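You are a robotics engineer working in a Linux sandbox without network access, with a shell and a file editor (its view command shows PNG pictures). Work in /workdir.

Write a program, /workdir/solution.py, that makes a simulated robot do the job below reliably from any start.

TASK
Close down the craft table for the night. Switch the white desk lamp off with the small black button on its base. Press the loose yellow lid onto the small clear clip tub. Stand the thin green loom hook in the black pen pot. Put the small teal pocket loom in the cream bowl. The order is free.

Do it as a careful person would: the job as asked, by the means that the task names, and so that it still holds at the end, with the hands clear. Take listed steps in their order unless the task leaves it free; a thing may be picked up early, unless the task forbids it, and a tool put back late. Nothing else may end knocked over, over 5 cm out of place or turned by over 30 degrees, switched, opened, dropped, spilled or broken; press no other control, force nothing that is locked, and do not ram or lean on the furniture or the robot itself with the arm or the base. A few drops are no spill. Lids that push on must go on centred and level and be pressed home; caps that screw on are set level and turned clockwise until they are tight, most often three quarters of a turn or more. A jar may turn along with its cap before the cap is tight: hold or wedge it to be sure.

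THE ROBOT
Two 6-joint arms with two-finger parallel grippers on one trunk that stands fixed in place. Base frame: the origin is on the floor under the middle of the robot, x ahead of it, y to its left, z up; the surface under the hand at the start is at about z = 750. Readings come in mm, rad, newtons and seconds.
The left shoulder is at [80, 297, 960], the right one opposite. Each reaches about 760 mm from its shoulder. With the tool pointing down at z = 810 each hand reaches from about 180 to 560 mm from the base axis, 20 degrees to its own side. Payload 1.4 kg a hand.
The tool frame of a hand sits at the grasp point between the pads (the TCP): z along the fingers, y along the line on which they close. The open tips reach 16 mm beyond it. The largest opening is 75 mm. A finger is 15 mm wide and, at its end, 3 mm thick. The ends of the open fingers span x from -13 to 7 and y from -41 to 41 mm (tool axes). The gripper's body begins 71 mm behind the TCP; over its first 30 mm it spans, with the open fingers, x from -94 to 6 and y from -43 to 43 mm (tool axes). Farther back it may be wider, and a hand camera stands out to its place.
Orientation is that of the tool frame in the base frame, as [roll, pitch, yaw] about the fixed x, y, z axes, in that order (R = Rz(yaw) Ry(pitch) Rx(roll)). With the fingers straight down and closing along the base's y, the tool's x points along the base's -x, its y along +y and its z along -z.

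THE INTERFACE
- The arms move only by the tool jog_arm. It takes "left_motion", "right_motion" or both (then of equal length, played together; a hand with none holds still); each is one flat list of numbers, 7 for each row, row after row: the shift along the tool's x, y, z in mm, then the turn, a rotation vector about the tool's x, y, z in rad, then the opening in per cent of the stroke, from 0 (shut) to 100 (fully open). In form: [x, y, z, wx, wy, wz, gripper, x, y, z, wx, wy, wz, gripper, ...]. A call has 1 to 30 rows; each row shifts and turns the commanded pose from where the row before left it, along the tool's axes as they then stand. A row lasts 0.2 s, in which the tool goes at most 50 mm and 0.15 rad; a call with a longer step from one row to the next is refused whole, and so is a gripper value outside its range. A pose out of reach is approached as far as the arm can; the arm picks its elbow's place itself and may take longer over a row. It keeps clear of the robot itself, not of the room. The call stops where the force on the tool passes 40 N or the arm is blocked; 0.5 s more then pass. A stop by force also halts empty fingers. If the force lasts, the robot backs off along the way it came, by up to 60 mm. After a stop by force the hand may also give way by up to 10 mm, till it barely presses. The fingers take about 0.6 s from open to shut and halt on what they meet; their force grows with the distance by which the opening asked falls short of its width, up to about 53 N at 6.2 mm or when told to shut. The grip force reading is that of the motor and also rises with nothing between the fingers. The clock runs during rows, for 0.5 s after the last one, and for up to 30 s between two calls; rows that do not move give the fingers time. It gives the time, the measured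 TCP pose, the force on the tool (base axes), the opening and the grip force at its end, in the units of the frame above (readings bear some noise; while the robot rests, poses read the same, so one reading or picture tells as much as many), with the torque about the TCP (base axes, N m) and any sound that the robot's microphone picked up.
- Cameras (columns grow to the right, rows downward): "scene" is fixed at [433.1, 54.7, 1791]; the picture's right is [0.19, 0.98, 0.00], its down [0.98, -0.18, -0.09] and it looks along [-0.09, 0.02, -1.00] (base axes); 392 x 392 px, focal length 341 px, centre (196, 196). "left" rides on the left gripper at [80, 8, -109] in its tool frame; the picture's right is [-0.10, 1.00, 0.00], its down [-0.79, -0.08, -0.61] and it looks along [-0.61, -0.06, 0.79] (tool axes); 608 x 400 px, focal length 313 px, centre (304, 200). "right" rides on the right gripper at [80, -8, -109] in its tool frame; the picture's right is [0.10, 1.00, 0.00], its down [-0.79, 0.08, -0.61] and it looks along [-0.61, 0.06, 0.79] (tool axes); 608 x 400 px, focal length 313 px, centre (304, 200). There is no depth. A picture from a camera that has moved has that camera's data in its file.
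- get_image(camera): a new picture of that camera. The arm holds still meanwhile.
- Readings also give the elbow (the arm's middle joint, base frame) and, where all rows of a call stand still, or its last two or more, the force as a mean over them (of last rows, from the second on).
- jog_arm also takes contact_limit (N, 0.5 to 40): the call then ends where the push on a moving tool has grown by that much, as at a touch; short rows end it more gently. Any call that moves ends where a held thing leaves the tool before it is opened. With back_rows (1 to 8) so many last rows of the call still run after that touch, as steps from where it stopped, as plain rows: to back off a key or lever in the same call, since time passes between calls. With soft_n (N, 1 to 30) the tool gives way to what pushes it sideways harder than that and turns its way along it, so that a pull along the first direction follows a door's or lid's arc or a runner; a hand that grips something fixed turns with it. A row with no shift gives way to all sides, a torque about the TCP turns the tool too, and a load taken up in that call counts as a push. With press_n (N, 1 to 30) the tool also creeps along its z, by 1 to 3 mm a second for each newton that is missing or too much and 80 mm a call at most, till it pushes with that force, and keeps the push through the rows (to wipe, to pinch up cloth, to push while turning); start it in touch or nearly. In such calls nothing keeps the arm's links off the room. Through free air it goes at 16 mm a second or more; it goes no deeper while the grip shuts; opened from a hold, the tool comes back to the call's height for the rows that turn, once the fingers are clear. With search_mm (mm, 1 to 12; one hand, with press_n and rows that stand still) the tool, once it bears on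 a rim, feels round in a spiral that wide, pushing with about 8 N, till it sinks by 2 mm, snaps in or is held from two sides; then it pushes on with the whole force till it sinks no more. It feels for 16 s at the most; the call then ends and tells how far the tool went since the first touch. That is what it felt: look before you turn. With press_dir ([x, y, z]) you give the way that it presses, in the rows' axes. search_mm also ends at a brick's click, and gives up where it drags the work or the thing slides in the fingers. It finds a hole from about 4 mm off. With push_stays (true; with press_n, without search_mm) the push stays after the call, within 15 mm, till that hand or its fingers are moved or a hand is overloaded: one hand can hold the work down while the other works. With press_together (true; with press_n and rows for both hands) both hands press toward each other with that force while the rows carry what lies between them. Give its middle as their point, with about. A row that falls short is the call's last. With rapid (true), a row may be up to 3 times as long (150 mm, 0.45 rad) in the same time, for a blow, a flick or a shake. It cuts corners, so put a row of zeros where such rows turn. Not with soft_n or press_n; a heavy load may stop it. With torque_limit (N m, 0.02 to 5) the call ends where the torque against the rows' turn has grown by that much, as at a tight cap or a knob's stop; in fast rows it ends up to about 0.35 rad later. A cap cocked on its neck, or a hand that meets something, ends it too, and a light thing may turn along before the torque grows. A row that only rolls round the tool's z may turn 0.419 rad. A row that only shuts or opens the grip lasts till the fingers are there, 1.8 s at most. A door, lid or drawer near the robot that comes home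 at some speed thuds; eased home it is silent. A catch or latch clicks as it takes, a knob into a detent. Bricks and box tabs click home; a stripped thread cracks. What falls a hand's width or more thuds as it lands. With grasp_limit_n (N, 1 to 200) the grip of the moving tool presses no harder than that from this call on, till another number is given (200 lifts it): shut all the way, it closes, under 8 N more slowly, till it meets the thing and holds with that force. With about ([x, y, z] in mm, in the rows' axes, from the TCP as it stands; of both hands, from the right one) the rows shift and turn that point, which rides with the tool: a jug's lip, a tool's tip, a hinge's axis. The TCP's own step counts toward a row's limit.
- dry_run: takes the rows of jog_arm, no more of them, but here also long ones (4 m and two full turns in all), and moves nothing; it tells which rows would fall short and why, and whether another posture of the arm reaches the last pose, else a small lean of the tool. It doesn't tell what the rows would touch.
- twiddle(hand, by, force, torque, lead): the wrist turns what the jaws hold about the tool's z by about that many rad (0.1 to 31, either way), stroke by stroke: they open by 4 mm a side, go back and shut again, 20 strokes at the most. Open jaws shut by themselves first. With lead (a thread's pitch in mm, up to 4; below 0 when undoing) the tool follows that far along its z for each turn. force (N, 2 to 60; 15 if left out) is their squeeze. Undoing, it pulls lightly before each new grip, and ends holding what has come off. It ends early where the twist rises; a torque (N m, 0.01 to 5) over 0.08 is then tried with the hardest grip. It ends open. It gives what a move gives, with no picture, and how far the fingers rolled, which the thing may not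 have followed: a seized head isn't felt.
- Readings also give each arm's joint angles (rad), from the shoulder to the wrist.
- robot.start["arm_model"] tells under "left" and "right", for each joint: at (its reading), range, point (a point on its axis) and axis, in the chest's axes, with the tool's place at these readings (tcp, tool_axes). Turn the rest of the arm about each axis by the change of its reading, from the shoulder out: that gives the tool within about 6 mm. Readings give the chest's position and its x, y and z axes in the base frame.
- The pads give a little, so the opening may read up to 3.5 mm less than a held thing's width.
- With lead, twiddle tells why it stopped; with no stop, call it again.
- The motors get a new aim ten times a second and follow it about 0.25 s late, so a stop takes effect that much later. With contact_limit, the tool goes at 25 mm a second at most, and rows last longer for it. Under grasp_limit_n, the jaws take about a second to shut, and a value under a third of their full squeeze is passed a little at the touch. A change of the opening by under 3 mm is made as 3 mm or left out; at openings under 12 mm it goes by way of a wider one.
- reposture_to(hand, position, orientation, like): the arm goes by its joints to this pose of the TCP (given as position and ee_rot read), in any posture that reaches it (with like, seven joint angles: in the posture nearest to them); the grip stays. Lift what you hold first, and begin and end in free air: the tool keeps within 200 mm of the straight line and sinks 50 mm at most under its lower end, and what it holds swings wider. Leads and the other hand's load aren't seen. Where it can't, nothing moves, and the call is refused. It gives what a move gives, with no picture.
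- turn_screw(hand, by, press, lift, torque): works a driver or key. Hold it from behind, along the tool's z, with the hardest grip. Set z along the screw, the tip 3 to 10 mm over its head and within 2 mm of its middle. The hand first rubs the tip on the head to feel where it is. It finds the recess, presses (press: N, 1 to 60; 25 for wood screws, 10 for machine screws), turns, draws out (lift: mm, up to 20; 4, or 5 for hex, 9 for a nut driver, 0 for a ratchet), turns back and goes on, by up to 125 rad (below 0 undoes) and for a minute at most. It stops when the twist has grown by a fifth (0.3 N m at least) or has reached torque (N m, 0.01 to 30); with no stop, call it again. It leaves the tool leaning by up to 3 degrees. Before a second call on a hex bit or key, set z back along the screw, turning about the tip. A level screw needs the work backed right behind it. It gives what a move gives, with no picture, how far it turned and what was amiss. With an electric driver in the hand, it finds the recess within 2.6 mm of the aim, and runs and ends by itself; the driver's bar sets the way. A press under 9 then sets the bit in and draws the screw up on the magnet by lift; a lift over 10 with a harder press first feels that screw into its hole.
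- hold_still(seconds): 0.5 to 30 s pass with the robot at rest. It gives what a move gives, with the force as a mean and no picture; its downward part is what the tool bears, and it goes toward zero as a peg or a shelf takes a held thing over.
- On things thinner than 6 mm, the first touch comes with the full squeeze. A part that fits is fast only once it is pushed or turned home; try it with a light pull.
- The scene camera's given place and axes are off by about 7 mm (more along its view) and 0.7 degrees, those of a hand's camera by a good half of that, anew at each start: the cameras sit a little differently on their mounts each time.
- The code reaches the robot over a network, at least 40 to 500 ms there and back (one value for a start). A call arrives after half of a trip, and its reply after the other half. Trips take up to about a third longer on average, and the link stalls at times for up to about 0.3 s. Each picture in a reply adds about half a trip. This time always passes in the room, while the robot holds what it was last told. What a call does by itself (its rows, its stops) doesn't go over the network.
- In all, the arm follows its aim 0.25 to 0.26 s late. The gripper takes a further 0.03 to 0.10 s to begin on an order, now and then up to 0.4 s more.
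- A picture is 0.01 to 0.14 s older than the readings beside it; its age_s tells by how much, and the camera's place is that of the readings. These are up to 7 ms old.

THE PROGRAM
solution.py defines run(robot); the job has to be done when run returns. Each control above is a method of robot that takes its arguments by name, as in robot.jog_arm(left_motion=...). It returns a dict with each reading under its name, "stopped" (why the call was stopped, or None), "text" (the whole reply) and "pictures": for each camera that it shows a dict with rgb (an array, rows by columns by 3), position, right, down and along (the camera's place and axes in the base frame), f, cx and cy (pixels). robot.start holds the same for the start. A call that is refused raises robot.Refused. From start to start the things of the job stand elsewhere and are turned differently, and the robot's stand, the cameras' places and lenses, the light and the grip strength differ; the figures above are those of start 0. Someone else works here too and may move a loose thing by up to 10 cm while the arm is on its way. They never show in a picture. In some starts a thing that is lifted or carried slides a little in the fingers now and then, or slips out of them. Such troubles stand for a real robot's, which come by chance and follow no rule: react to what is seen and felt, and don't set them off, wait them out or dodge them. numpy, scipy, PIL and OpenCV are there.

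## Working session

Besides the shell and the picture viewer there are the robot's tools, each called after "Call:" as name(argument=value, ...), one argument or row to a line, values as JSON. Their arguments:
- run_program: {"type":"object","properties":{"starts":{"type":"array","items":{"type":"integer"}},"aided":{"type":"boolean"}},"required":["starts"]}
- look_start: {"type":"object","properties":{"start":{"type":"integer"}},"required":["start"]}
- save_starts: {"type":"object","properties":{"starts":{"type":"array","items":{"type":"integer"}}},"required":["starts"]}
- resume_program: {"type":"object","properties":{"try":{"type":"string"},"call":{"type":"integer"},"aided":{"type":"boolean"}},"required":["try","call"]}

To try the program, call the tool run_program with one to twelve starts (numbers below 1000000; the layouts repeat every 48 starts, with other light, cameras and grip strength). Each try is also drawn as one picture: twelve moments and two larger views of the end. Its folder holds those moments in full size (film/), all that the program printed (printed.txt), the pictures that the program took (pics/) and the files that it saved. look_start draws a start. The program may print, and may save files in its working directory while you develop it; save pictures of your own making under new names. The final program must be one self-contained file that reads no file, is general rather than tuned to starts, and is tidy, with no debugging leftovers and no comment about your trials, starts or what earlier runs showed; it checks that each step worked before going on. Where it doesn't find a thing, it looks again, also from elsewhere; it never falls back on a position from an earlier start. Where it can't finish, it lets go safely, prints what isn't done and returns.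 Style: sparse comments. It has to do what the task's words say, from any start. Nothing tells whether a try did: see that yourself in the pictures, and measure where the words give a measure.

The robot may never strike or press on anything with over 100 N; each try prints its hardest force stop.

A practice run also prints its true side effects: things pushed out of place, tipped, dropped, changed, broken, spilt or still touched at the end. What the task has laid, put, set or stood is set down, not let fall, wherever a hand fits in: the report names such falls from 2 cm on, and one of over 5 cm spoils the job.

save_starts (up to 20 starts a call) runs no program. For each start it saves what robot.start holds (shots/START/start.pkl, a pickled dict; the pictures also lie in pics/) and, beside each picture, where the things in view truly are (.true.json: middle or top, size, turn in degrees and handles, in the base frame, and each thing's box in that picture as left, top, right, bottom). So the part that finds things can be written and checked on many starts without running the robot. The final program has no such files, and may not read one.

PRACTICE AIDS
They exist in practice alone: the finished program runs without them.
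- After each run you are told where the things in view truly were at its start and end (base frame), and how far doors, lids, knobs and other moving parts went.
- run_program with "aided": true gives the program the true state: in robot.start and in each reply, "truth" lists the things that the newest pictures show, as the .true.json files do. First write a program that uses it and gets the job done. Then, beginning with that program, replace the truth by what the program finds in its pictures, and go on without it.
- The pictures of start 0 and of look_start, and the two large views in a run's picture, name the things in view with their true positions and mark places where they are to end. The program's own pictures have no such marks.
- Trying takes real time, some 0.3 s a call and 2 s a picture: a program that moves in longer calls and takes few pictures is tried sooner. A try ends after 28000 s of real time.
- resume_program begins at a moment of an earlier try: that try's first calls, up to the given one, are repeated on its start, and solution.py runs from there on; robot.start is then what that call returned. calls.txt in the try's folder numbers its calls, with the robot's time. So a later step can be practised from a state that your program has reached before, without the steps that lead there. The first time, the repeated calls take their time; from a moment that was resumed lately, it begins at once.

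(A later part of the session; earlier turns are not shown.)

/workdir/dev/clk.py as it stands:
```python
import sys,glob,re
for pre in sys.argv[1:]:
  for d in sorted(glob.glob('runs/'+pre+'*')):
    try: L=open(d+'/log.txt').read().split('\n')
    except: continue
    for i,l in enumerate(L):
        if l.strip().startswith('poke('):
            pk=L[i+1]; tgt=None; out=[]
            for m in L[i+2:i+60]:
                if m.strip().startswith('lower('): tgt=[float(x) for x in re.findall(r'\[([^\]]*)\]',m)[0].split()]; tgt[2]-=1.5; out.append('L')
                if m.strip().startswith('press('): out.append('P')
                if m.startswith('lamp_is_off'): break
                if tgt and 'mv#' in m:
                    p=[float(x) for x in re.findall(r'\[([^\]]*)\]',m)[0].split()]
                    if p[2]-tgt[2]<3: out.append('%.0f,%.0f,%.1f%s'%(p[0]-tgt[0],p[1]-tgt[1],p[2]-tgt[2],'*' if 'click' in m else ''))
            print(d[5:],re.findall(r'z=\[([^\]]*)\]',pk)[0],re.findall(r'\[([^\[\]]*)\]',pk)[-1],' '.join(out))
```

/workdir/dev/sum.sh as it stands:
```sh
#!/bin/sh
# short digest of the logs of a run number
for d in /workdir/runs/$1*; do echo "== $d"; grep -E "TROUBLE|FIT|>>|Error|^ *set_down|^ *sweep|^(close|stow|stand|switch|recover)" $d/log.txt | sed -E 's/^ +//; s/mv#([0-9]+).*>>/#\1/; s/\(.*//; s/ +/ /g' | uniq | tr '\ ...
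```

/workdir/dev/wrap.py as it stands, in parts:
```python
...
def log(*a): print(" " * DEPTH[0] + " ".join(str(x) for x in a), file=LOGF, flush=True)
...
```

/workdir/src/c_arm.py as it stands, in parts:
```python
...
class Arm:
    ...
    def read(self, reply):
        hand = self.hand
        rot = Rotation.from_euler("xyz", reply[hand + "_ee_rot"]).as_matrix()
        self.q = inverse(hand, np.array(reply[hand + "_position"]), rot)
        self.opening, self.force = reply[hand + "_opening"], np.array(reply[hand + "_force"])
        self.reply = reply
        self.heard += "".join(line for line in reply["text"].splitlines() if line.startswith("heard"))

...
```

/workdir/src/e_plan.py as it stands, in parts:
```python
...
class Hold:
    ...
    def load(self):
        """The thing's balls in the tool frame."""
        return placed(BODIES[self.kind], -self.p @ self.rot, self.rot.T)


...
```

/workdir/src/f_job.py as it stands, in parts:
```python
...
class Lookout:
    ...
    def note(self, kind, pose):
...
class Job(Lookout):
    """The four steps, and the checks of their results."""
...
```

Call:
run_program(
  starts=[25,26,27,28,29,31,33,35],
)

```text
start 25: the program ran to its end; ended at 359 s after 179 calls; force stops 0; side effects: none; picture: runs/018_start25/film.png
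truly, at the start (base frame, mm): desk lamp switch middle [770.0, 134.0, 772.0], slid to -0.0 (shut 0.0, open 2.0); clip tub middle [362.0, 253.0, 765.0], turned 98.0 degrees; spare loom hook middle [418.0, 77.0, 753.0], turned 143.0 degrees; pen pot top [254.0, -6.0, 754.0], turned 178.0 degrees; pocket loom middle [508.0, 83.0, 761.0], turned 99.0 degrees; sorting bowl top [346.0, -171.0, 757.0], turned -5.0 degrees; pencil middle [237.0, -33.0, 839.0], turned 59.0 degrees; pen middle [267.0, -31.0, 825.0], turned 114.0 degrees; pencil middle [270.0, 21.0, 839.0], turned -120.0 degrees; pen middle [226.0, -4.0, 825.0], turned 0.0 degrees; marker pen middle [271.0, -9.0, 821.0], turned -75.0 degrees; pen middle [239.0, 19.0, 825.0], turned -62.0 degrees; pen pot middle [254.0, -6.0, 799.0], turned 178.0 degrees; sorting bowl middle [346.0, -171.0, 769.0], turned -5.0 degrees; C-clip middle [351.0, 245.0, 755.0], turned 164.0 degrees; C-clip middle [350.0, 258.0, 755.0], turned -88.0 degrees
truly, at the end (base frame, mm): desk lamp switch middle [770.0, 134.0, 772.0], slid to -0.0 (shut 0.0, open 2.0); spare loom hook middle [263.0, 2.0, 810.0], turned -160.0 degrees; pen pot top [254.0, -6.0, 754.0], turned 178.0 degrees; pocket loom middle [346.0, -172.0, 776.0], turned 91.0 degrees; sorting bowl top [346.0, -171.0, 757.0], turned -5.0 degrees; lid middle [364.0, 251.0, 778.0], turned -93.0 degrees; sorting bowl middle [346.0, -171.0, 769.0], turned -5.0 degrees; kitchen scale middle [350.0, -600.0, 759.0], turned -90.0 degrees; pencil middle [237.0, -33.0, 839.0], turned 59.0 degrees; pen middle [267.0, -31.0, 825.0], turned 114.0 degrees; kitchen scale tare button middle [264.0, -655.0, 769.0], slid to -0.0 (shut 0.0, open 2.0); pencil middle [270.0, 21.0, 839.0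], turned -120.0 degrees; pen middle [239.0, 19.0, 825.0], turned -62.0 degrees; marker pen middle [271.0, -9.0, 821.0], turned -75.0 degrees; pen middle [226.0, -4.0, 825.0], turned 0.0 degrees; loom hook middle [588.0, -392.0, 753.0], turned 48.0 degrees
truly, parts that move: desk lamp switch slides from 0 (shut) to 2 (open) mm: -0 at the start, -0 to 0.5 on the way, -0 at the end; band drawer slides from 0 (shut) to 280 (open) mm: 0 at the start, 0 to 0 on the way, 0 at the end; kitchen scale tare button slides from 0 (shut) to 2 (open) mm: -0 at the start, -0 to -0 on the way, -0 at the end
All done.

start 26: the program ran to its end; ended at 381 s after 180 calls; force stops 0; side effects: none; picture: runs/018_start26/film.png
truly, at the start (base frame, mm): desk lamp switch middle [720.0, 133.0, 772.0], slid to -0.0 (shut 0.0, open 2.0); clip tub middle [372.0, 270.0, 765.0], turned 80.0 degrees; spare loom hook middle [325.0, 154.0, 753.0], turned 117.0 degrees; pen pot top [217.0, 80.0, 754.0], turned 172.0 degrees; pocket loom middle [444.0, 132.0, 761.0], turned 67.0 degrees; sorting bowl top [232.0, -95.0, 757.0], turned 131.0 degrees; pencil middle [198.0, 55.0, 839.0], turned 53.0 degrees; pen middle [227.0, 54.0, 825.0], turned 108.0 degrees; marker pen middle [233.0, 76.0, 821.0], turned -81.0 degrees; pencil middle [236.0, 105.0, 839.0], turned -126.0 degrees; pen middle [189.0, 85.0, 825.0], turned -6.0 degrees; sorting bowl middle [232.0, -95.0, 769.0], turned 131.0 degrees; pen middle [205.0, 106.0, 825.0], turned -68.0 degrees; pen pot middle [217.0, 80.0, 799.0], turned 172.0 degrees; lid middle [540.0, 200.0, 755.0], turned -90.0 degrees
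truly, at the end (base frame, mm): clip tub middle [374.0, 269.0, 765.0], turned 81.0 degrees; spare loom hook middle [201.0, 94.0, 814.0], turned -49.0 degrees; pen pot top [217.0, 80.0, 754.0], turned 172.0 degrees; pocket loom middle [231.0, -94.0, 776.0], turned 134.0 degrees; sorting bowl top [232.0, -95.0, 757.0], turned 131.0 degrees; lid middle [374.0, 269.0, 778.0], turned -102.0 degrees; pencil middle [236.0, 105.0, 839.0], turned -126.0 degrees; pen middle [205.0, 106.0, 825.0], turned -68.0 degrees; pen middle [189.0, 85.0, 825.0], turned -6.0 degrees; marker pen middle [233.0, 76.0, 821.0], turned -81.0 degrees; kitchen scale middle [300.0, -600.0, 759.0], turned -90.0 degrees; pencil middle [197.0, 55.0, 839.0], turned 53.0 degrees; pen pot middle [217.0, 80.0, 799.0], turned 172.0 degrees; sorting bowl middle [232.0, -95.0, 769.0], turned 131.0 degrees; pen middle [227.0, 54.0, 825.0], turned 108.0 degrees; loom hook middle [538.0, -392.0, 753.0], turned 48.0 degrees
truly, parts that move: desk lamp switch slides from 0 (shut) to 2 (open) mm: -0 at the start, -0 to 1.1 on the way, -0 at the end; kitchen scale tare button slides from 0 (shut) to 2 (open) mm: -0 at the start, -0 to -0 on the way, -0 at the end
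All done.

start 27: the program ran to its end; ended at 509 s after 217 calls; force stops 0; side effects: desk lamp tipped; desk lamp was pushed out of place; picture: runs/018_start27/film.png
truly, at the start (base frame, mm): desk lamp switch middle [770.0, 184.0, 772.0], slid to -0.0 (shut 0.0, open 2.0); clip tub middle [488.0, 369.0, 765.0], turned -146.0 degrees; spare loom hook middle [286.0, 207.0, 753.0], turned -76.0 degrees; pen pot top [276.0, 3.0, 754.0], turned -160.0 degrees; pocket loom middle [396.0, 26.0, 761.0], turned 138.0 degrees; sorting bowl top [377.0, -137.0, 757.0], turned 112.0 degrees; pencil middle [271.0, -29.0, 839.0], turned 81.0 degrees; pen middle [249.0, -6.0, 825.0], turned 22.0 degrees; pen middle [297.0, -16.0, 825.0], turned 136.0 degrees; pencil middle [281.0, 35.0, 839.0], turned -97.0 degrees; pen middle [253.0, 20.0, 825.0], turned -40.0 degrees; marker pen middle [292.0, 7.0, 821.0], turned -53.0 degrees; pen pot middle [276.0, 3.0, 799.0], turned -160.0 degrees; sorting bowl middle [377.0, -137.0, 769.0], turned 112.0 degrees; lid middle [590.0, 250.0, 755.0], turned -90.0 degrees
truly, at the end (base frame, mm): spare loom hook middle [284.0, 18.0, 812.0], turned -142.0 degrees; pen pot top [276.0, 3.0, 754.0], turned -160.0 degrees; pocket loom middle [379.0, -137.0, 776.0], turned 15.0 degrees; sorting bowl top [377.0, -137.0, 757.0], turned 112.0 degrees; kitchen scale middle [350.0, -550.0, 759.0], turned -90.0 degrees; kitchen scale tare button middle [264.0, -605.0, 769.0], slid to -0.0 (shut 0.0, open 2.0); lid middle [491.0, 369.0, 778.0], turned -69.0 degrees; sorting bowl middle [377.0, -137.0, 769.0], turned 112.0 degrees; pencil middle [281.0, 35.0, 839.0], turned -97.0 degrees; pencil middle [271.0, -29.0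, 839.0], turned 81.0 degrees; pen middle [253.0, 20.0, 825.0], turned -40.0 degrees; pen middle [297.0, -16.0, 825.0], turned 136.0 degrees; pen middle [249.0, -6.0, 825.0], turned 22.0 degrees; marker pen middle [292.0, 7.0, 821.0], turned -53.0 degrees; pen pot middle [276.0, 3.0, 799.0], turned -160.0 degrees; loom hook middle [588.0, -342.0, 753.0], turned 48.0 degrees
truly, parts that move: desk lamp switch slides from 0 (shut) to 2 (open) mm: -0 at the start, -0 to 0.6 on the way, -0 at the end; band drawer slides from 0 (shut) to 280 (open) mm: 0 at the start, 0 to 0 on the way, 0 at the end; kitchen scale tare button slides from 0 (shut) to 2 (open) mm: -0 at the start, -0 to -0 on the way, -0 at the end
Once more, since the loom is not in the fingers as it should be.
Once more, since the loom is not where it was.
All done.

start 28: the program ran to its end; ended at 524 s after 246 calls; force stops 0; side effects: none; picture: runs/018_start28/film.png
truly, at the start (base frame, mm): desk lamp switch middle [720.0, 133.0, 772.0], slid to -0.0 (shut 0.0, open 2.0); clip tub middle [466.0, 347.0, 765.0], turned 103.0 degrees; spare loom hook middle [244.0, 260.0, 753.0], turned 66.0 degrees; pen pot top [219.0, -40.0, 754.0], turned 53.0 degrees; pocket loom middle [384.0, 106.0, 761.0], turned -39.0 degrees; sorting bowl top [411.0, -117.0, 757.0], turned -68.0 degrees; pencil middle [232.0, -69.0, 839.0], turned 115.0 degrees; pen middle [248.0, -42.0, 825.0], turned 173.0 degrees; pencil middle [206.0, -11.0, 839.0], turned -66.0 degrees; pen middle [237.0, -18.0, 825.0], turned -125.0 degrees; pen middle [191.0, -36.0, 825.0], turned -11.0 degrees; marker pen middle [207.0, -52.0, 821.0], turned 160.0 degrees; pen pot middle [219.0, -40.0, 799.0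], turned 53.0 degrees; sorting bowl middle [411.0, -117.0, 769.0], turned -68.0 degrees; lid middle [540.0, 200.0, 755.0], turned -90.0 degrees; desk lamp middle [714.0, 219.0, 978.0], turned -143.0 degrees
truly, at the end (base frame, mm): desk lamp switch middle [720.0, 133.0, 772.0], slid to -0.0 (shut 0.0, open 2.0); spare loom hook middle [239.0, -31.0, 815.0], turned -166.0 degrees; pen pot top [219.0, -40.0, 754.0], turned 53.0 degrees; pocket loom middle [411.0, -118.0, 775.0], turned -43.0 degrees; sorting bowl top [411.0, -117.0, 757.0], turned -68.0 degrees; lid middle [469.0, 347.0, 778.0], turned -72.0 degrees; pencil middle [232.0, -69.0, 839.0], turned 116.0 degrees; kitchen scale middle [300.0, -600.0, 759.0], turned -90.0 degrees; pen middle [248.0, -42.0, 825.0], turned 173.0 degrees; loom hook middle [538.0, -392.0, 753.0], turned 48.0 degrees; marker pen middle [207.0, -52.0, 821.0], turned 160.0 degrees; sorting bowl middle [411.0, -117.0, 769.0], turned -68.0 degrees; pen middle [191.0, -36.0, 825.0], turned -11.0 degrees; kitchen scale tare button middle [214.0, -655.0, 769.0], slid to -0.0 (shut 0.0, open 2.0); pen pot middle [219.0, -40.0, 799.0], turned 53.0 degrees; pen middle [236.0, -18.0, 825.0], turned -124.0 degrees
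truly, parts that move: desk lamp switch slides from 0 (shut) to 2 (open) mm: -0 at the start, -0 to 1.1 on the way, -0 at the end; kitchen scale tare button slides from 0 (shut) to 2 (open) mm: -0 at the start, -0 to -0 on the way, -0 at the end
Once more, since the loom has been moved.
Once more, since the loom sits badly in the fingers.
All done.

start 29: the program ran to its end; ended at 397 s after 192 calls; force stops 0; side effects: none; picture: runs/018_start29/film.png
truly, at the start (base frame, mm): desk lamp switch middle [770.0, 133.0, 772.0], slid to -0.0 (shut 0.0, open 2.0); clip tub middle [483.0, 356.0, 765.0], turned -109.0 degrees; spare loom hook middle [315.0, 185.0, 753.0], turned 143.0 degrees; pen pot top [279.0, -36.0, 754.0], turned 135.0 degrees; pocket loom middle [431.0, 129.0, 761.0], turned -112.0 degrees; sorting bowl top [390.0, -200.0, 757.0], turned -35.0 degrees; pencil middle [248.0, -45.0, 839.0], turned 16.0 degrees; pencil middle [310.0, -27.0, 839.0], turned -163.0 degrees; pen middle [271.0, -63.0, 825.0], turned 71.0 degrees; pen middle [260.0, -16.0, 825.0], turned -43.0 degrees; marker pen middle [289.0, -49.0, 821.0], turned -118.0 degrees; pen middle [285.0, -8.0, 825.0], turned -105.0 degrees; pen pot middle [279.0, -36.0, 799.0], turned 135.0 degrees; sorting bowl middle [390.0, -200.0, 769.0], turned -35.0 degrees; lid middle [590.0, 200.0, 755.0], turned -90.0 degrees
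truly, at the end (base frame, mm): desk lamp switch middle [770.0, 133.0, 772.0], slid to -0.0 (shut 0.0, open 2.0); spare loom hook middle [292.0, -37.0, 810.0], turned 154.0 degrees; pen pot top [279.0, -36.0, 754.0], turned 135.0 degrees; pocket loom middle [391.0, -200.0, 775.0], turned -164.0 degrees; sorting bowl top [390.0, -200.0, 757.0], turned -35.0 degrees; sorting bowl middle [390.0, -200.0, 769.0], turned -35.0 degrees; lid middle [487.0, 356.0, 778.0], turned -78.0 degrees; pen middle [271.0, -63.0, 825.0], turned 71.0 degrees; kitchen scale middle [350.0, -600.0, 759.0], turned -90.0 degrees; pencil middle [248.0, -45.0, 839.0], turned 16.0 degrees; marker pen middle [289.0, -49.0, 821.0], turned -118.0 degrees; kitchen scale tare button middle [264.0, -655.0, 769.0], slid to -0.0 (shut 0.0, open 2.0); pencil middle [310.0, -27.0, 839.0], turned -163.0 degrees; pen middle [260.0, -16.0, 825.0], turned -43.0 degrees; pen pot middle [279.0, -36.0, 799.0], turned 135.0 degrees; pen middle [285.0, -8.0, 825.0], turned -105.0 degrees
truly, parts that move: desk lamp switch slides from 0 (shut) to 2 (open) mm: -0 at the start, -0 to 0.9 on the way, -0 at the end; band drawer slides from 0 (shut) to 280 (open) mm: 0 at the start, 0 to 0 on the way, 0 at the end; kitchen scale tare button slides from 0 (shut) to 2 (open) mm: -0 at the start, -0 to -0 on the way, -0 at the end
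All done.

start 31: the program ran to its end; ended at 2373 s after 801 calls; force stops 0; side effects: spare hook on the floor; spare hook was dropped, not set down; picture: runs/018_start31/film.png
truly, at the start (base frame, mm): desk lamp switch middle [768.0, 392.0, 772.0], slid to -0.0 (shut 0.0, open 2.0); clip tub middle [382.0, 325.0, 765.0], turned 39.0 degrees; spare loom hook middle [401.0, 94.0, 753.0], turned 78.0 degrees; pen pot top [479.0, -21.0, 754.0], turned -142.0 degrees; pocket loom middle [623.0, 155.0, 761.0], turned 101.0 degrees; sorting bowl top [610.0, -134.0, 757.0], turned -49.0 degrees; pen middle [452.0, -11.0, 825.0], turned -22.0 degrees; pen middle [457.0, -38.0, 825.0], turned 40.0 degrees; pencil middle [474.0, 10.0, 839.0], turned -80.0 degrees; pencil middle [484.0, -53.0, 839.0], turned 99.0 degrees; marker pen middle [494.0, -12.0, 821.0], turned -35.0 degrees; pen middle [505.0, -32.0, 825.0], turned 154.0 degrees; pen pot middle [479.0, -21.0, 799.0], turned -142.0 degrees; box lid middle [360.0, 757.0, 957.0], turned -37.0 degrees; gift box middle [360.0, 757.0, 908.0], turned -37.0 degrees; top right chest drawer middle [333.0, 809.0, 735.0], slid to 0.0 (shut 0.0, open 343.0)
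truly, at the end (base frame, mm): spare loom hook middle [317.0, -168.0, 3.0], turned 91.0 degrees; pen pot top [479.0, -21.0, 754.0], turned -142.0 degrees; pocket loom middle [611.0, -134.0, 776.0], turned -149.0 degrees; sorting bowl top [610.0, -134.0, 757.0], turned -48.0 degrees; lid middle [385.0, 325.0, 778.0], turned -57.0 degrees; pencil middle [484.0, -53.0, 839.0], turned 99.0 degrees; pen middle [457.0, -38.0, 825.0], turned 40.0 degrees; pen middle [452.0, -11.0, 825.0], turned -22.0 degrees; pen middle [505.0, -32.0, 825.0], turned 154.0 degrees; pencil middle [474.0, 10.0, 839.0], turned -80.0 degrees; pen pot middle [479.0, -21.0, 799.0], turned -142.0 degrees; marker pen middle [494.0, -12.0, 821.0], turned -35.0 degrees
truly, parts that move: desk lamp switch slides from 0 (shut) to 2 (open) mm: -0 at the start, -0 to -0 on the way, -0 at the end; top right chest drawer slides from 0 (shut) to 343 (open) mm: 0 at the start, 0 to 0 on the way, 0 at the end; band drawer slides from 0 (shut) to 280 (open) mm: 0 at the start, 0 to 0 on the way, 0 at the end
Once more, since the loom has been moved.
Once more, since the hook was not found.
Once more, since the hook was not found.
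Once more, since the hook was not found.
Once more, since the hook was not found.
Once more, since the hook was not found.
Once more, since the hook was not found.
Not done: the hook is not in the pot

start 33: the program ran to its end; ended at 642 s after 375 calls; force stops 0; side effects: none; picture: runs/018_start33/film.png
truly, at the start (base frame, mm): clip tub middle [657.0, 22.0, 765.0], turned 53.0 degrees; spare loom hook middle [457.0, 171.0, 753.0], turned -99.0 degrees; pen pot top [344.0, 37.0, 754.0], turned 98.0 degrees; pocket loom middle [575.0, -122.0, 761.0], turned -141.0 degrees; sorting bowl top [425.0, -121.0, 757.0], turned -134.0 degrees; pencil middle [314.0, 49.0, 839.0], turned -21.0 degrees; pen middle [341.0, 65.0, 825.0], turned -80.0 degrees; pen middle [366.0, 55.0, 825.0], turned -142.0 degrees; pencil middle [373.0, 25.0, 839.0], turned 160.0 degrees; pen middle [321.0, 20.0, 825.0], turned 34.0 degrees; marker pen middle [344.0, 20.0, 821.0], turned -155.0 degrees; pen pot middle [344.0, 37.0, 799.0], turned 98.0 degrees; loom hook middle [245.0, -516.0, 753.0], turned 3.0 degrees; blue band on the pegs middle [357.0, -556.0, 767.0]; unfinished fishtail bracelet middle [328.0, -569.0, 754.0]; pink band woven into the fishtail middle [357.0, -556.0, 761.0]
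truly, at the end (base frame, mm): desk lamp switch middle [745.0, -273.0, 772.0], slid to -0.0 (shut 0.0, open 2.0); clip tub middle [667.0, 19.0, 765.0], turned 61.0 degrees; spare loom hook middle [352.0, 30.0, 809.0], turned 121.0 degrees; pen pot top [344.0, 37.0, 754.0], turned 98.0 degrees; pocket loom middle [428.0, -119.0, 776.0], turned -165.0 degrees; sorting bowl top [427.0, -120.0, 757.0], turned -134.0 degrees; loom hook middle [245.0, -516.0, 753.0], turned 3.0 degrees; blue band on the pegs middle [357.0, -556.0, 767.0]; pink band woven into the fishtail middle [357.0, -556.0, 761.0]; unfinished fishtail bracelet middle [328.0, -569.0, 754.0]; peg loom middle [444.0, -490.0, 761.0], turned 36.0 degrees; pen middle [341.0, 65.0, 825.0], turned -80.0 degrees; pencil middle [314.0, 49.0, 839.0], turned -21.0 degrees; pen middle [366.0, 55.0, 825.0], turned -142.0 degrees; loose pink loom band middle [163.0, -625.0, 751.0]; loose pink loom band middle [149.0, -625.0, 752.0]
truly, parts that move: desk lamp switch slides from 0 (shut) to 2 (open) mm: -0 at the start, -0 to 0.8 on the way, -0 at the end; band drawer slides from 0 (shut) to 280 (open) mm: 0 at the start, 0 to 0 on the way, 0 at the end
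Once more, since the lid cannot be brought to its place as it is held.
Once more, since the lid did not snap on.
All done.

start 35: the program ran to its end; ended at 841 s after 480 calls; force stops 0; side effects: none; picture: runs/018_start35/film.png
truly, at the start (base frame, mm): clip tub middle [618.0, 130.0, 765.0], turned -57.0 degrees; spare loom hook middle [474.0, 267.0, 753.0], turned -125.0 degrees; pen pot top [415.0, 26.0, 754.0], turned -110.0 degrees; pocket loom middle [532.0, -46.0, 761.0], turned -97.0 degrees; sorting bowl top [281.0, -66.0, 757.0], turned 180.0 degrees; pencil middle [394.0, 50.0, 839.0], turned -48.0 degrees; pen middle [387.0, 20.0, 825.0], turned 10.0 degrees; loom hook middle [245.0, -445.0, 753.0], turned 3.0 degrees; blue band on the pegs middle [357.0, -485.0, 767.0]; marker pen middle [423.0, 41.0, 821.0], turned -3.0 degrees; unfinished fishtail bracelet middle [328.0, -498.0, 754.0]; pink band woven into the fishtail middle [357.0, -486.0, 761.0]; pen middle [405.0, 0.0, 825.0], turned 72.0 degrees; pen middle [443.0, 30.0, 825.0], turned -174.0 degrees; pencil middle [436.0, 2.0, 839.0], turned 131.0 degrees; pen pot middle [415.0, 26.0, 799.0], turned -110.0 degrees
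truly, at the end (base frame, mm): clip tub middle [612.0, 133.0, 765.0], turned -54.0 degrees; spare loom hook middle [426.0, 26.0, 813.0], turned -138.0 degrees; pen pot top [415.0, 26.0, 754.0], turned -110.0 degrees; pocket loom middle [282.0, -65.0, 776.0], turned -119.0 degrees; sorting bowl top [281.0, -66.0, 757.0], turned 179.0 degrees; loom hook middle [245.0, -445.0, 753.0], turned 3.0 degrees; blue band on the pegs middle [357.0, -485.0, 767.0]; pink band woven into the fishtail middle [357.0, -486.0, 761.0]; unfinished fishtail bracelet middle [328.0, -498.0, 754.0]; peg loom middle [444.0, -419.0, 761.0], turned 36.0 degrees; loose pink loom band middle [163.0, -554.0, 751.0]; flame loom bracelet middle [491.0, -468.0, 756.0]; blue and white loom bracelet middle [454.0, -527.0, 757.0]; harlequin loom bracelet middle [474.0, -536.0, 762.0]; rainbow loom bracelet middle [495.0, -495.0, 753.0]; sorting bowl middle [281.0, -66.0, 769.0], turned 179.0 degrees
truly, parts that move: desk lamp switch slides from 0 (shut) to 2 (open) mm: -0 at the start, -0 to 0.3 on the way, -0 at the end; band drawer slides from 0 (shut) to 280 (open) mm: 0 at the start, 0 to 0 on the way, 0 at the end
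Once more, since the lid did not snap on.
Once more, since the lid sits badly in the fingers.
Once more, since the lid sits badly in the fingers.
Once more, since the lid sits badly in the fingers.
Once more, since the lid sits badly in the fingers.
All done.
```

```bash
cd /workdir; for s in 27 28 31 33 35; do sh dev/sum.sh 018_start$s 1500 | sed 's/FIT //g; s/ None / /g; s/heard: //g'; done; python dev/clk.py 018
```

```text
== /workdir/runs/018_start27
sweep;switch_off;#47 ['click'];#49 ['click'];#50 ['click'];[[0.41 0.45 0.5 0.57], [0.5 0.91 0.99 1.01], 192];close_tub;[[ 0.2 0.12 -0.15], -0.98, 1.70];[[0.2 0.06 0.01], -0.51, 0.73];#94 ['snap'];stow_loom;TROUBLE the loom is not in the fingers as it should be;recover;stow_loom;TROUBLE the loom is not where it was;recover;stow_loom;[[ 0.24 0.15 -0.87], 0.62, 1.97];stand_hook;[[ 0. -0.47 0. ], [ 24.4 128.57]];242;

== /workdir/runs/018_start28
sweep;switch_off;[[0.99 0.99 0.99 1. ], [0.97 0.99 0.99 1. ], 192];switch_off;#69 ['click'];[[0.44 0.45 0.51 0.58], [0.49 0.81 0.95 0.98], 192];close_tub;[[-0.02 0.34 0.6 ], -1.27, 2.28];[[0.33 0.35 0.41], -1.02, 2.32];#113 ['snap'];stow_loom;TROUBLE the loom has been moved;recover;stow_loom;TROUBLE the loom sits badly in the fingers;recover;set_down;stow_loom;[[-1.03 -0.38 -7.07], 11.73, 23.78];stand_hook;set_down;[[ 0. -0.33 0. ], [ 2.16 120.89]];587;

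== /workdir/runs/018_start31
sweep;switch_off;#51 ['click'];[[0.52 0.55 0.59 0.67], [0.55 0.91 1. 1.02], 192];close_tub;[[ 1.78 -0.49 -0.42], 0.32, 3.63];[[ 1.65 -0.52 -0.26], 0.39, 3.69];#96 ['snap'];stow_loom;set_down;TROUBLE the loom has been moved;recover;stow_loom;set_down;[[-0.54 -0.14 -5.13], 9.29, 17.55];stand_hook;set_down;#221 ['thud, thud'];sweep;TROUBLE the hook was not found;recover;0;stand_hook;sweep;TROUBLE the hook was not found;recover;0;stand_hook;sweep;TROUBLE the hook was not found;recover;0;stand_hook;sweep;TROUBLE the hook was not found;recover;0;stand_hook;sweep;TROUBLE the hook was not found;recover;0;stand_hook;sweep;TROUBLE the hook was not found;recover;0;

== /workdir/runs/018_start33
sweep;switch_off;#49 ['click'];[[0.51 0.52 0.54 0.62], [0.56 0.91 0.98 1. ], 192];close_tub;[[ 1.24 -0.12 -0.74], 0.22, 2.17];TROUBLE the lid cannot be brought to its place as it is held;recover;set_down;close_tub;set_down;[[ 4.8 -0.19 -1.34], 0.80, 3.06];[[ 4.1 -0.04 -1.03], 0.63, 2.59];#151 stopped in row 2 ;[[ 5.71 -0.58 -1.61], 7.66, 12.52];[[ 6.6 -0.62 -1.79], 7.67, 12.69];#180 stopped in row 2 ;[[11.52 -0.76 -4.92], 8.51, 13.27];[[10.32 -0.69 -4.26], 7.64, 11.73];#208 stopped in row 2 ;TROUBLE the lid did not snap on;recover;set_down;close_tub;[[ 3.05 -0.53 -1.35], -0.50, 3.56];[[ 1.63 -0.18 -0.66], -0.28, 1.72];#266 stopped in row 2 ;[[ 2.62 -0.41 -1.09], 1.12, 2.66];[[ 2.7 -0.36 -1.15], 1.10, 2.51];[[ 1.32 -0.38 -0.6 ], 1.53, 2.35];#303 stopped in row 2 ;stow_loom;[[ 2.04 0.53 -1.12], -0.20, 1.66];stand_hook;[[0. 0.26 0. ], [ 4.68 122.31]];293;

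== /workdir/runs/018_start35
sweep;switch_off;[[0.99 0.99 1. 1. ], [0.99 0.99 1. 1. ], 192];switch_off;#70 ['click'];[[0.49 0.5 0.53 0.58], [0.55 0.9 0.96 0.99], 192];close_tub;set_down;[[ 3.57 -0.49 -2.05], -0.72, 3.94];[[ 2.5 -0.08 -1.93], -0.82, 3.32];[[ 1.16 0.07 -1.09], -0.09, 1.85];#141 stopped in row 1 ;[[ 8.37 0.83 -5.25], 14.52, 21.38];[[11.35 -0.59 -7.76], 16.15, 21.91];[[10.9 -0.72 -7.36], 15.67, 21.06];#167 stopped in row 2 ;[[13.64 -1.18 -9.98], 10.31, 18.64];[[11.84 -0.69 -8.41], 9.48, 16.42];TROUBLE the lid did not snap on;recover;set_down;close_tub;[[ 5.71 0.04 -7.36], 6.13, 16.65];TROUBLE the lid sits badly in the fingers;recover;set_down;close_tub;TROUBLE the lid sits badly in the fingers;recover;set_down;stow_loom;[[0.29 0.47 0.6 ], -1.36, 2.66];stand_hook;set_down;[[0. 0.14 0. ], [ 5.21 120.14]];483;close_tub;[[ 3.81 -0.3 -3.49], -1.11, 6.49];[[ 3.12 -0.92 -0.81], -0.89, 4.21];[[ 2.34 -0.23 -2.73], -0.98, 5.91];[[ 0.98 -0.14 -1.94], -0.26, 4.54];#385 stopped in row 1 ;TROUBLE the lid sits badly in the fingers;recover;set_down;close_tub;[[ 7.14 -0.23 -7.63], 5.45, 15.72];TROUBLE the lid sits badly in the fingers;recover;set_down;close_tub;[[ 1.73 0.6 -2.64], -0.89, 5.47];[[-0.05 -0.08 -1.19], -0.29, 3.39];[[ 1.16 -0.02 -2.19], -0.82, 4.56];[[-0.47 -0.09 -1.03], 0.04, 3.24];#474 ['snap'];

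018_start25  0.88 -0.22 -0.42 -0.    2.97 15.7  L -3,-0,2.5 -0,0,-0.0 P -1,0,-1.6 -0,1,-2.2 -0,1,-2.1 -0,1,-2.1 1,1,-2.9* 2,0,-1.2
018_start26  0.74 -0.18 -0.64  7.5  0.  15.7 L 0,1,1.6 P -0,1,-0.4 -2,1,-3.0 -1,1,-3.5 -1,1,-4.2 -0,0,-4.7* 2,-1,-4.4*
018_start26  0.74 -0.18 -0.64  7.5  0.  15.7 L -4,2,2.5 -1,2,-2.6 P -0,1,-1.9 -1,1,-2.4 -1,0,-3.1 -0,0,-2.7 -0,-0,-3.2 -0,-0,-4.3* 0,0,-2.1
018_start27  0.9  -0.14 -0.42 -0.    2.97 15.7  L -1,0,2.8 -0,-1,2.3 -0,-0,1.0 P -1,-0,-0.6 -1,0,-2.8 -0,-0,-2.5 -1,-0,-3.6 1,-0,-3.5* 2,-0,-2.6
018_start28  0.74 -0.21 -0.64  7.5  0.  15.7 L -5,2,0.8 P -6,2,1.0 -8,3,0.2 -11,2,-3.1 -14,3,-5.4 -15,4,-7.1 -15,4,-5.8
018_start28  0.74 -0.21 -0.64  7.5  0.  15.7 L -1,0,2.7 -0,1,-0.1 P 0,1,-3.6* 2,0,-2.0
018_start29  0.88 -0.21 -0.42 -0.    2.97 15.7  L -1,0,0.2 P -1,-0,-0.3 -2,-1,-2.3 -2,-1,-1.9 -2,-1,-2.0 -2,-1,-2.4 -2,-1,-2.8 -3,-1,-3.6* -2,-1,-0.8
018_start31  0.86  0.09 -0.5  -0.   -2.97 15.7  L -0,-1,2.3* P -0,-1,2.4
018_start33  0.82  0.04 -0.57  7.5  0.  15.7 L 1,0,2.2 1,1,2.5 1,-1,1.2 P 0,-2,0.6 -1,-3,-0.9 -2,-3,-1.4 -2,-4,-1.5 -3,-4,-2.4* -2,-3,-0.9
018_start35  0.81  0.1  -0.57  7.5  0.  15.7 L -3,-1,1.8 P -6,-0,-2.1 -6,0,-3.0 -7,1,-5.4 -9,1,-7.0 -8,2,-7.5 -8,2,-7.4 -9,3,-8.0 -8,5,-6.6
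018_start35  0.81  0.1  -0.57  7.5  0.  15.7 L 1,-0,1.8 P 2,-0,2.2 0,-0,-1.8 1,0,-3.2 2,0,-3.4 2,-0,-3.5 2,1,-3.8 3,1,-3.9* 4,1,-3.1
```

View /workdir/runs/018_start27/film.png

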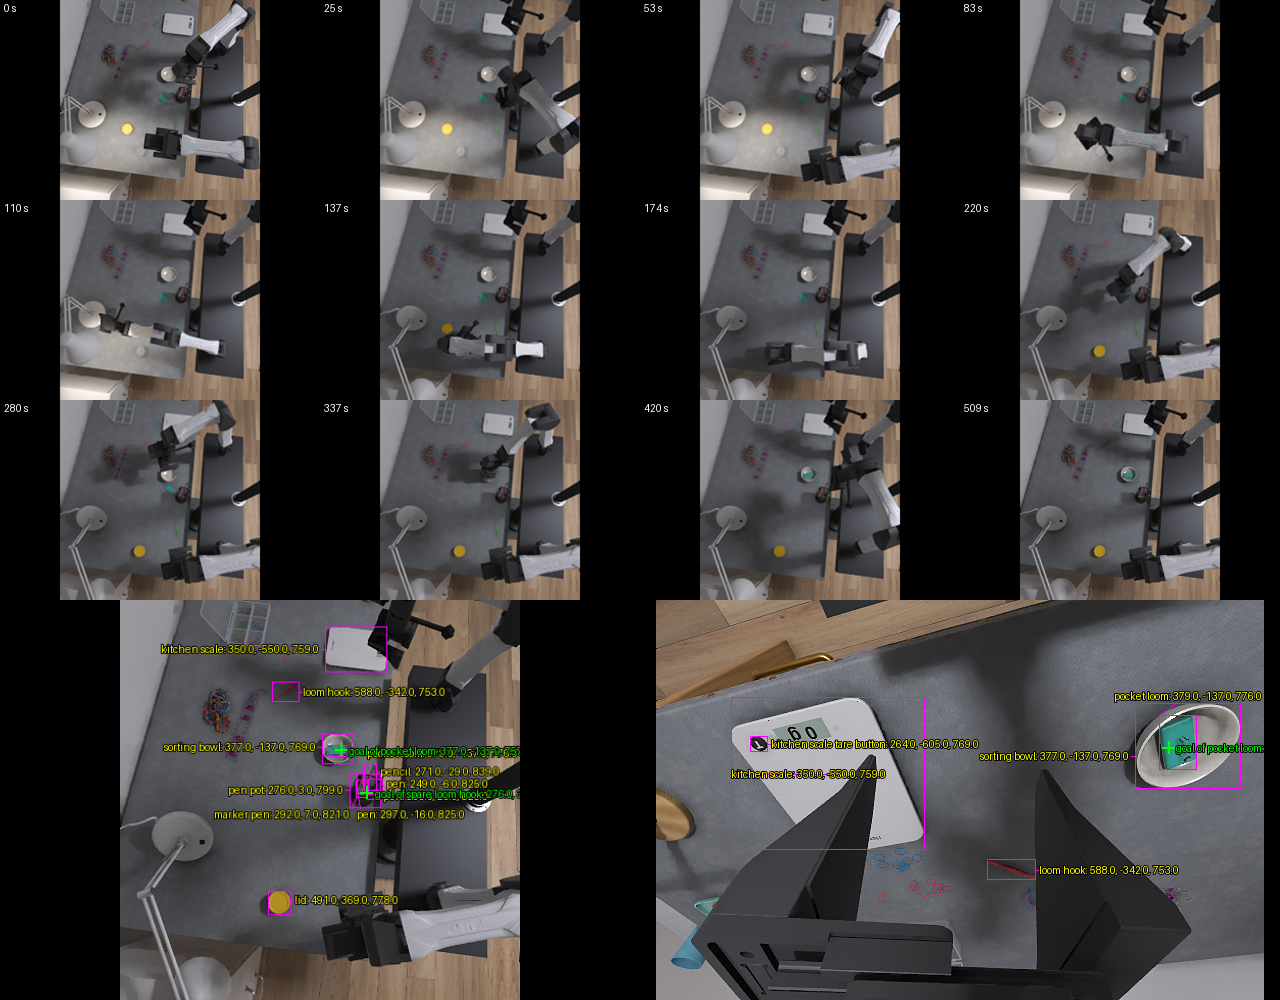

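```bash
cd /workdir; grep -A22 "poke(" runs/018_start27/log.txt | cut -c1-170; grep -A24 "poke(" runs/018_start26/log.txt | cut -c1-170 | sed -n 7,24p;  grep -A24 "poke(" runs/013_start8/log.txt | cut -c1-170 | sed -n 7,24p
```

```text
 poke([785.48 187.58 775.  ], [lamp]) #31
  => [left, [772.66 189.57 784.33], R(z=[ 0.9  -0.14 -0.42]), [-0.    2.97 15.7 ]] 0.0s
 mv#32 l t94 [749.7 171.1 866.9] F [ 0.  -0.6  0.7] o0.0 g44 lag [ -3  18  -8 -12  -1   7]
 mv#33 l t96 [725.9 194.9 826.1] F [ 5.2 -0.9 -1.5] o0.0 g44 lag [-2 -6 14 -3 -2  9]
 pic 15 left ties 2 slack [ 0.3  0.2  0.  -0.5 -0.1  0.2]
 measure_button(view, [785.48 187.58   0.09]) #34
  => [785.82 185.92   0.09] 0.0s
 mv#35 l t99 [771.8 190.3 787. ] F [-8.3  1.5  3. ] o0.0 g43 lag [  4  18 -18  15   5   9]
 settle(left, [775.24 187.56 794.33], R(z=[ 0.9  -0.14 -0.42]), 1.50) #35
  mv#36 l t100 [776.3 188.2 792.8] F [ 4.3 -0.9 -2. ] o0.0 g44 lag [ 6  8  4 -6  6  7]
 lower(left, [775.24 187.56 785.83], R(z=[ 0.9  -0.14 -0.42])) #36
  mv#37 l t102 [776.  187.5 793.5] F [-6.5  1.7  3. ] o0.0 g43 lag [  5  10  16 -18   5  -1]
  mv#38 l t103 [773.4 185.6 789.2] F [ 6.9  0.2 -2. ] o0.0 g44 lag [ 1 14  4  1 -2  4]
  mv#39 l t104 [774.5 187.7 787.1] F [-5.5  0.1  2.9] o0.0 g44 lag [ -2  19 -13  -1   6   2]
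  mv#40 l t106 [776.7 187.3 788.1] F [-7.   0.5  2.4] o0.0 g44 lag [ -2  18  -7 -14   1   6]
  mv#41 l t107 [775.  186.7 786.6] F [13.1 -2.1 -5.4] o0.0 g44 lag [ -4 -13   3   1  -4  -7]
  mv#42 l t108 [775.1 187.3 785.3] F [-5.   0.   3.1] o0.0 g44 lag [-2 19 -4 -8 -1  0]
  => -0.55 5.9s
 press(left, [-0.    2.97 15.7 ], arr(14,), click, 767.00) #42
  mv#43 l t109 [774.6 187.5 783.7] F [-3.4  0.4  2.9] o0.0 g43 lag [-2 21 -5  1 -2 -2]
  mv#44 l t110 [774.3 187.6 781.5] F [-6.6 -0.1  3.5] o0.0 g43 lag [-2 18  1  1  0  3]
  mv#45 l t111 [774.9 187.1 781.8] F [ 2.9 -0.4 -0.4] o0.0 g44 lag [-3 22  1  7  0 -2]
  mv#46 l t112 [774.7 187.4 780.7] F [-6.   1.3  4.6] o0.0 g44 lag [-1 24 -2 10  1 -2]
 mv#38 l t104 [710.9 139.7 805.7] F [-10.    3.3   0.8] o0.0 g41 lag [ -2  18 -19  18  -2   1]
 settle(left, [710.   139.48 800.84], R(z=[ 0.74 -0.18 -0.64]), 1.50) #38
  mv#39 l t106 [710.1 139.  801. ] F [-13.3   4.2   2.9] o0.0 g40 lag [  3  15 -11  11   5  -4]
 lower(left, [710.   139.48 792.34], R(z=[ 0.74 -0.18 -0.64])) #39
  mv#40 l t107 [709.9 140.5 795.9] F [-3.4  0.   1.7] o0.0 g40 lag [ 3  7  0  4  6 -1]
  mv#41 l t108 [709.7 140.2 795.7] F [-6.5  2.6  0.5] o0.0 g40 lag [ 5 15 -8 -3  8  8]
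  mv#42 l t110 [710.3 140.3 792.4] F [-12.6   3.9   2. ] o0.0 g40 lag [ 5 10  5 -8  7  4]
  => 0.08 2.6s
 press(left, [ 7.5  0.  15.7], arr(14,), click, 767.00) #42
  mv#43 l t111 [709.5 140.  790.4] F [ 5.  -1.1  0.5] o0.0 g40 lag [ 4 10  4 -1  8  5]
  mv#44 l t112 [708.4 140.5 787.8] F [-4.9  1.6  1.6] o0.0 g40 lag [ 5 13  0  3  7  4]
  mv#45 l t113 [708.9 140.3 787.3] F [ 2.1 -0.1  1.3] o0.0 g41 lag [ 4 13  7  7  5  3]
  mv#46 l t114 [709.1 140.  786.6] F [-0.7  0.4  2.3] o0.0 g40 lag [ 4 17  1 14  7  4]
  mv#47 l t115 [709.5 139.5 786.1] F [-13.9   4.4   2.2] o0.0 g40 lag [ 4 17  4 18  4  3] >> None ['heard: click']
  mv#48 l t116 [712.1 138.7 786.4] F [0.1 1.1 0.2] o0.0 g40 lag [ 4  8  0 15  6  4] >> None ['heard: click']
  => True 6.7s
 mv#49 l t118 [697.5 142.  807.1] F [ 8.2 -2.1 -1. ] o0.0 g40 lag [  2 -28  21  -5  -3  -2]
 mv#50 l t120 [668.6 150.1 839.6] F [ 7.4 -2.7 -2.3] o0.0 g40 lag [  0 -19   9 -10  -1   8]
 mv#37 r t94 [ 753.9 -117.4  795.2] F [-8.9 -2.3  2.7] o0.0 g35 lag [-3 10  0  4 -2 -5]
 settle(right, [ 755.15 -119.    794.33], R(z=[ 0.88  0.23 -0.42]), 1.50) #37
  mv#38 r t95 [ 755.  -118.9  794.2] F [-4.4 -1.1  4.4] o0.0 g34 lag [-3 11  3 -3 -4  2]
 lower(right, [ 755.15 -119.    785.33], R(z=[ 0.88  0.23 -0.42])) #38
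  mv#39 r t96 [ 755.2 -119.   792.8] F [-8.  -2.6  3.4] o0.0 g34 lag [ -3  12   5 -15  -4   4]
  mv#40 r t98 [ 755.8 -119.4  792. ] F [-13.4  -3.    4.2] o0.0 g35 lag [-2 12  3 -6 -3  5]
  mv#41 r t99 [ 755.1 -118.6  790.8] F [1.8 0.8 0.8] o0.0 g34 lag [ 0 14 -1  6  0  5]
  mv#42 r t100 [ 754.7 -119.5  788.5] F [-1.2 -0.4  1.6] o0.0 g35 lag [ 0 17 -5  4  3  6]
  mv#43 r t101 [ 755.1 -118.3  785.7] F [-5.7 -1.1  2.6] o0.0 g35 lag [  1  14   3 -10   2   3]
  => 0.39 3.8s
 press(right, [-0.    2.97 15.7 ], [2, 4, 6, 9, 12], click) #43
  mv#44 r t102 [ 754.1 -118.8  780.6] F [2.5 0.1 0.5] o0.0 g34 lag [ 1 24 13 36 -2 22] >> None ['heard: click']
  mv#45 r t102 [ 754.  -117.6  781.8] F [2.7 0.9 0.1] o0.0 g34 lag [-2 14  3 -8 -2  9]
  => True 2.5s
 mv#46 r t104 [ 751.1 -119.8  784.2] F [15.   5.  -9.4] o0.0 g35 lag [  0 -49  14   8  14  23]
 settle(right, [ 755.15 -119.    809.33], R(z=[ 0.88  0.23 -0.42]), 8, 8) #46
  mv#47 r t106 [ 746.5 -118.8  786.2] F [ 20.5   5.5 -12. ] o0.0 g35 lag [  5 -61  -5 -33  43  43]
  mv#48 r t109 [ 745.6 -121.   786.3] F [ 10.5   1.7 -10. ] o0.0 g35 lag [  2 -72 -22 -89  40  42]
```

```bash
cd /workdir; grep -A34 "poke(" runs/018_start27/log.txt | cut -c1-170 | sed -n 22,34p; grep -h "mv#" runs/01[34578]*/log.txt >/dev/null; for d in runs/01[578]*; do grep -A3 -E "^ *press\(.*click" $d/log.txt >/dev/null; awk '/press\(.*click/{f=1} f&&/=> (True|False)/{g=1;r=$2;next} g{print FILENAME, r, $0; g=0; f=0}' $d/log.txt | sed -E 's/runs\///; s/\/log.txt//; s/mv#[0-9]+ . t[0-9]+//; s/o0.0 g[0-9]+//' | cut -c1-140; done
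```

```text
  mv#45 l t111 [774.9 187.1 781.8] F [ 2.9 -0.4 -0.4] o0.0 g44 lag [-3 22  1  7  0 -2]
  mv#46 l t112 [774.7 187.4 780.7] F [-6.   1.3  4.6] o0.0 g44 lag [-1 24 -2 10  1 -2]
  mv#47 l t114 [775.8 187.1 780.8] F [-4.6 -0.5  3. ] o0.0 g44 lag [-2 21  9 15  1 -3] >> None ['heard: click']
  mv#48 l t115 [777.1 187.3 781.7] F [-3.1  0.5  1.9] o0.0 g44 lag [-1 14  3 -2  0  0]
  => True 6.6s
 mv#49 l t117 [760.  193.7 792.5] F [11.6 -0.9 -5. ] o0.0 g44 lag [ -2 -26   8  -3 -15   5] >> None ['heard: click']
 mv#50 l t118 [729.3 206.4 833.2] F [ 6.4  0.7 -2.2] o0.0 g44 lag [ 12 -13  13  14 -17  -6] >> None ['heard: click']
lamp_is_off() #50
 survey_scene() #50
  mv#51 l t123 [537.1 230.8 857.1] F [ 2.7  0.5 -0.9] o0.0 g44 lag [ 1 -9 -5  8  7 -4]
  mv#52 l t126 [252.3 362.2 986.7] F [ 3.6 -0.2  1.6] o0.0 g44 lag [-6 -9 13 -2 -9 -3]
  => view 8.1s
 FIT [[0.41 0.45 0.5  0.57], [0.5  0.91 0.99 1.01], 192]
015_start11 True   [693.6 117.8 804.3] F [ 7.6 -2.4 -2.6]  lag [  0 -22   5   9  -4   5]
015_start12 False   [694.3  97.7 805.9] F [ 7.3 -3.2 -1.5]  lag [  4 -19   9 -13  -1  -1]
015_start12 False   [696.7  96.8 803.4] F [ 9.8 -3.9 -3.7]  lag [  0 -12  -4  -5  -8  -3]
015_start12 True   [694.7  92.3 806.9] F [ 6.1 -1.7 -2.2]  lag [  6 -18   7 -11  11   6]
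015_start17 True   [745.5 376.4 797.3] F [ 7.3  1.1 -3.1]  lag [  2 -21   3   3   9   2]
015_start18 True   [ 616.5 -435.5  811.8] F [ 8.1 -2.8 -2.2]  lag [  2 -14   3  -2   1  -2]
015_start19 True   [741.2 -19.7 798.7] F [14.   4.8 -6.1]  lag [  3 -19  11 -13   2   5]
015_start7 True   [ 719.5 -342.9  808.4] F [ 1.6  1.3 -0.6]  lag [ -3 -15   0  -7  -4   8]
017_start13 True   [701.9  82.7 807.9] F [12.1 -4.  -3.9]  lag [  1 -20  11  -1  -9   4]
017_start14 True   [687.5  98.5 806.4] F [ 8.4 -2.9 -2.7]  lag [  3 -26  18 -15   0   7]
017_start15 True   [658.8  82.5 813.4] F [ 7.8 -2.7 -0.8]  lag [  0 -20  10  -9  -6  10]
017_start16 True   [650.  126.  812.7] F [ 7.  -2.1 -1.8]  lag [ -2 -22  14  -9  -4  -2]
017_start20 False   [683.7 145.2 809.4] F [ 7.8 -1.5 -2.2]  lag [  3 -20  15 -19   4   4]
017_start20 True   [694.7 145.7 809.3] F [ 8.1 -2.4 -1. ]  lag [ -1 -13  -9   5  -6  -3]
017_start21 True   [732. 144. 802.] F [ 7.1 -2.  -2.3]  lag [  3 -23  13 -12   0   1]
017_start23 True   [684.6 146.2 810.4] F [ 7.9 -1.9 -0.6]  lag [  2 -24  13 -11   8   1]
017_start24 True   [697.9 179.  809.8] F [ 7.7 -1.6 -2.4]  lag [ -1 -16  -1  10  -1  -3]
018_start25 True   [744.4 129.3 801. ] F [ 9.7 -2.2 -4.6]  lag [ -2 -20  11  -9  -2  -1]
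018_start26 True   [697.5 142.  807.1] F [ 8.2 -2.1 -1. ]  lag [  2 -28  21  -5  -3  -2]
018_start26 True   [696.7 142.2 815.1] F [ 8.6 -2.6 -1.3]  lag [  1 -20   6  -5  -6  -6]
018_start27 True   [760.  193.7 792.5] F [11.6 -0.9 -5. ]  lag [ -2 -26   8  -3 -15   5] >> None ['heard: click']
018_start28 False   [674.7 126.4 809. ] F [ 7.6 -2.  -2. ]  lag [  2 -16   0  -1   5   6]
018_start28 True   [690.9 123.  809.9] F [12.6 -2.5 -3.2]  lag [ -1 -21   7  10   7   3]
018_start29 True   [740.1 130.5 800. ] F [ 8.4 -1.  -3.7]  lag [ -2 -13  -3  -7  -2  -4]
018_start31 True   [750.1 375.1 806.5] F [ 7.7  0.6 -1.9]  lag [  3 -14  -5   0   3   4]
018_start33 True   [ 716.7 -269.5  808.1] F [ 7.   0.2 -2.5]  lag [ -4 -19   6  -6  -9  -3]
018_start35 False   [ 708.6 -212.3  804.8] F [10.8  1.6 -2.7]  lag [  0 -20  12 -15   3   6]
018_start35 True   [ 716.9 -219.4  803.4] F [12.2  2.  -2.4]  lag [ -2 -21  14 -16  -5  -5]
```

```bash
cd /workdir; cat > dev/x_pre.py <<'E'

from PIL import Image
def restore(robot, run, kinds=None):
    D = pickle.load(open("/workdir/runs/%s/log.pkl" % run, "rb"))
    st = dict(robot.start); st["pictures"] = D["start"]["pictures"]
    class R0: start = D["start"]
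    job = Job(R0); job.robot = robot
    for h, a in job.arms.items():
        a.robot = robot; a.model.__dict__.update(D["models"][h]); a.read(robot.start); a.order = a.q
    for k, p in D["where"].items(): job.note(k, p)
    return job, D
def shot(robot, hand, name):
    r = robot.get_image(camera=hand); Image.fromarray(r["pictures"][hand]["rgb"]).save(name + ".png"); return r
E
cat > solution.py <<'E'
from PIL import Image
def run(robot):
    r = robot.get_image(camera="left")
    Image.fromarray(r["pictures"]["left"]["rgb"]).save("now.png")
    print([t for t in r["truth"] if "lamp" in t["name"]])
    r = robot.jog_arm(left_motion=[0,0,0,0,0,0,30]*3)
    print(r["text"][:600])
    r = robot.get_image(camera="left")
    Image.fromarray(r["pictures"]["left"]["rgb"]).save("open.png")
    print([t for t in r["truth"] if "lamp" in t["name"]])
E
```

```text
(no output)
```

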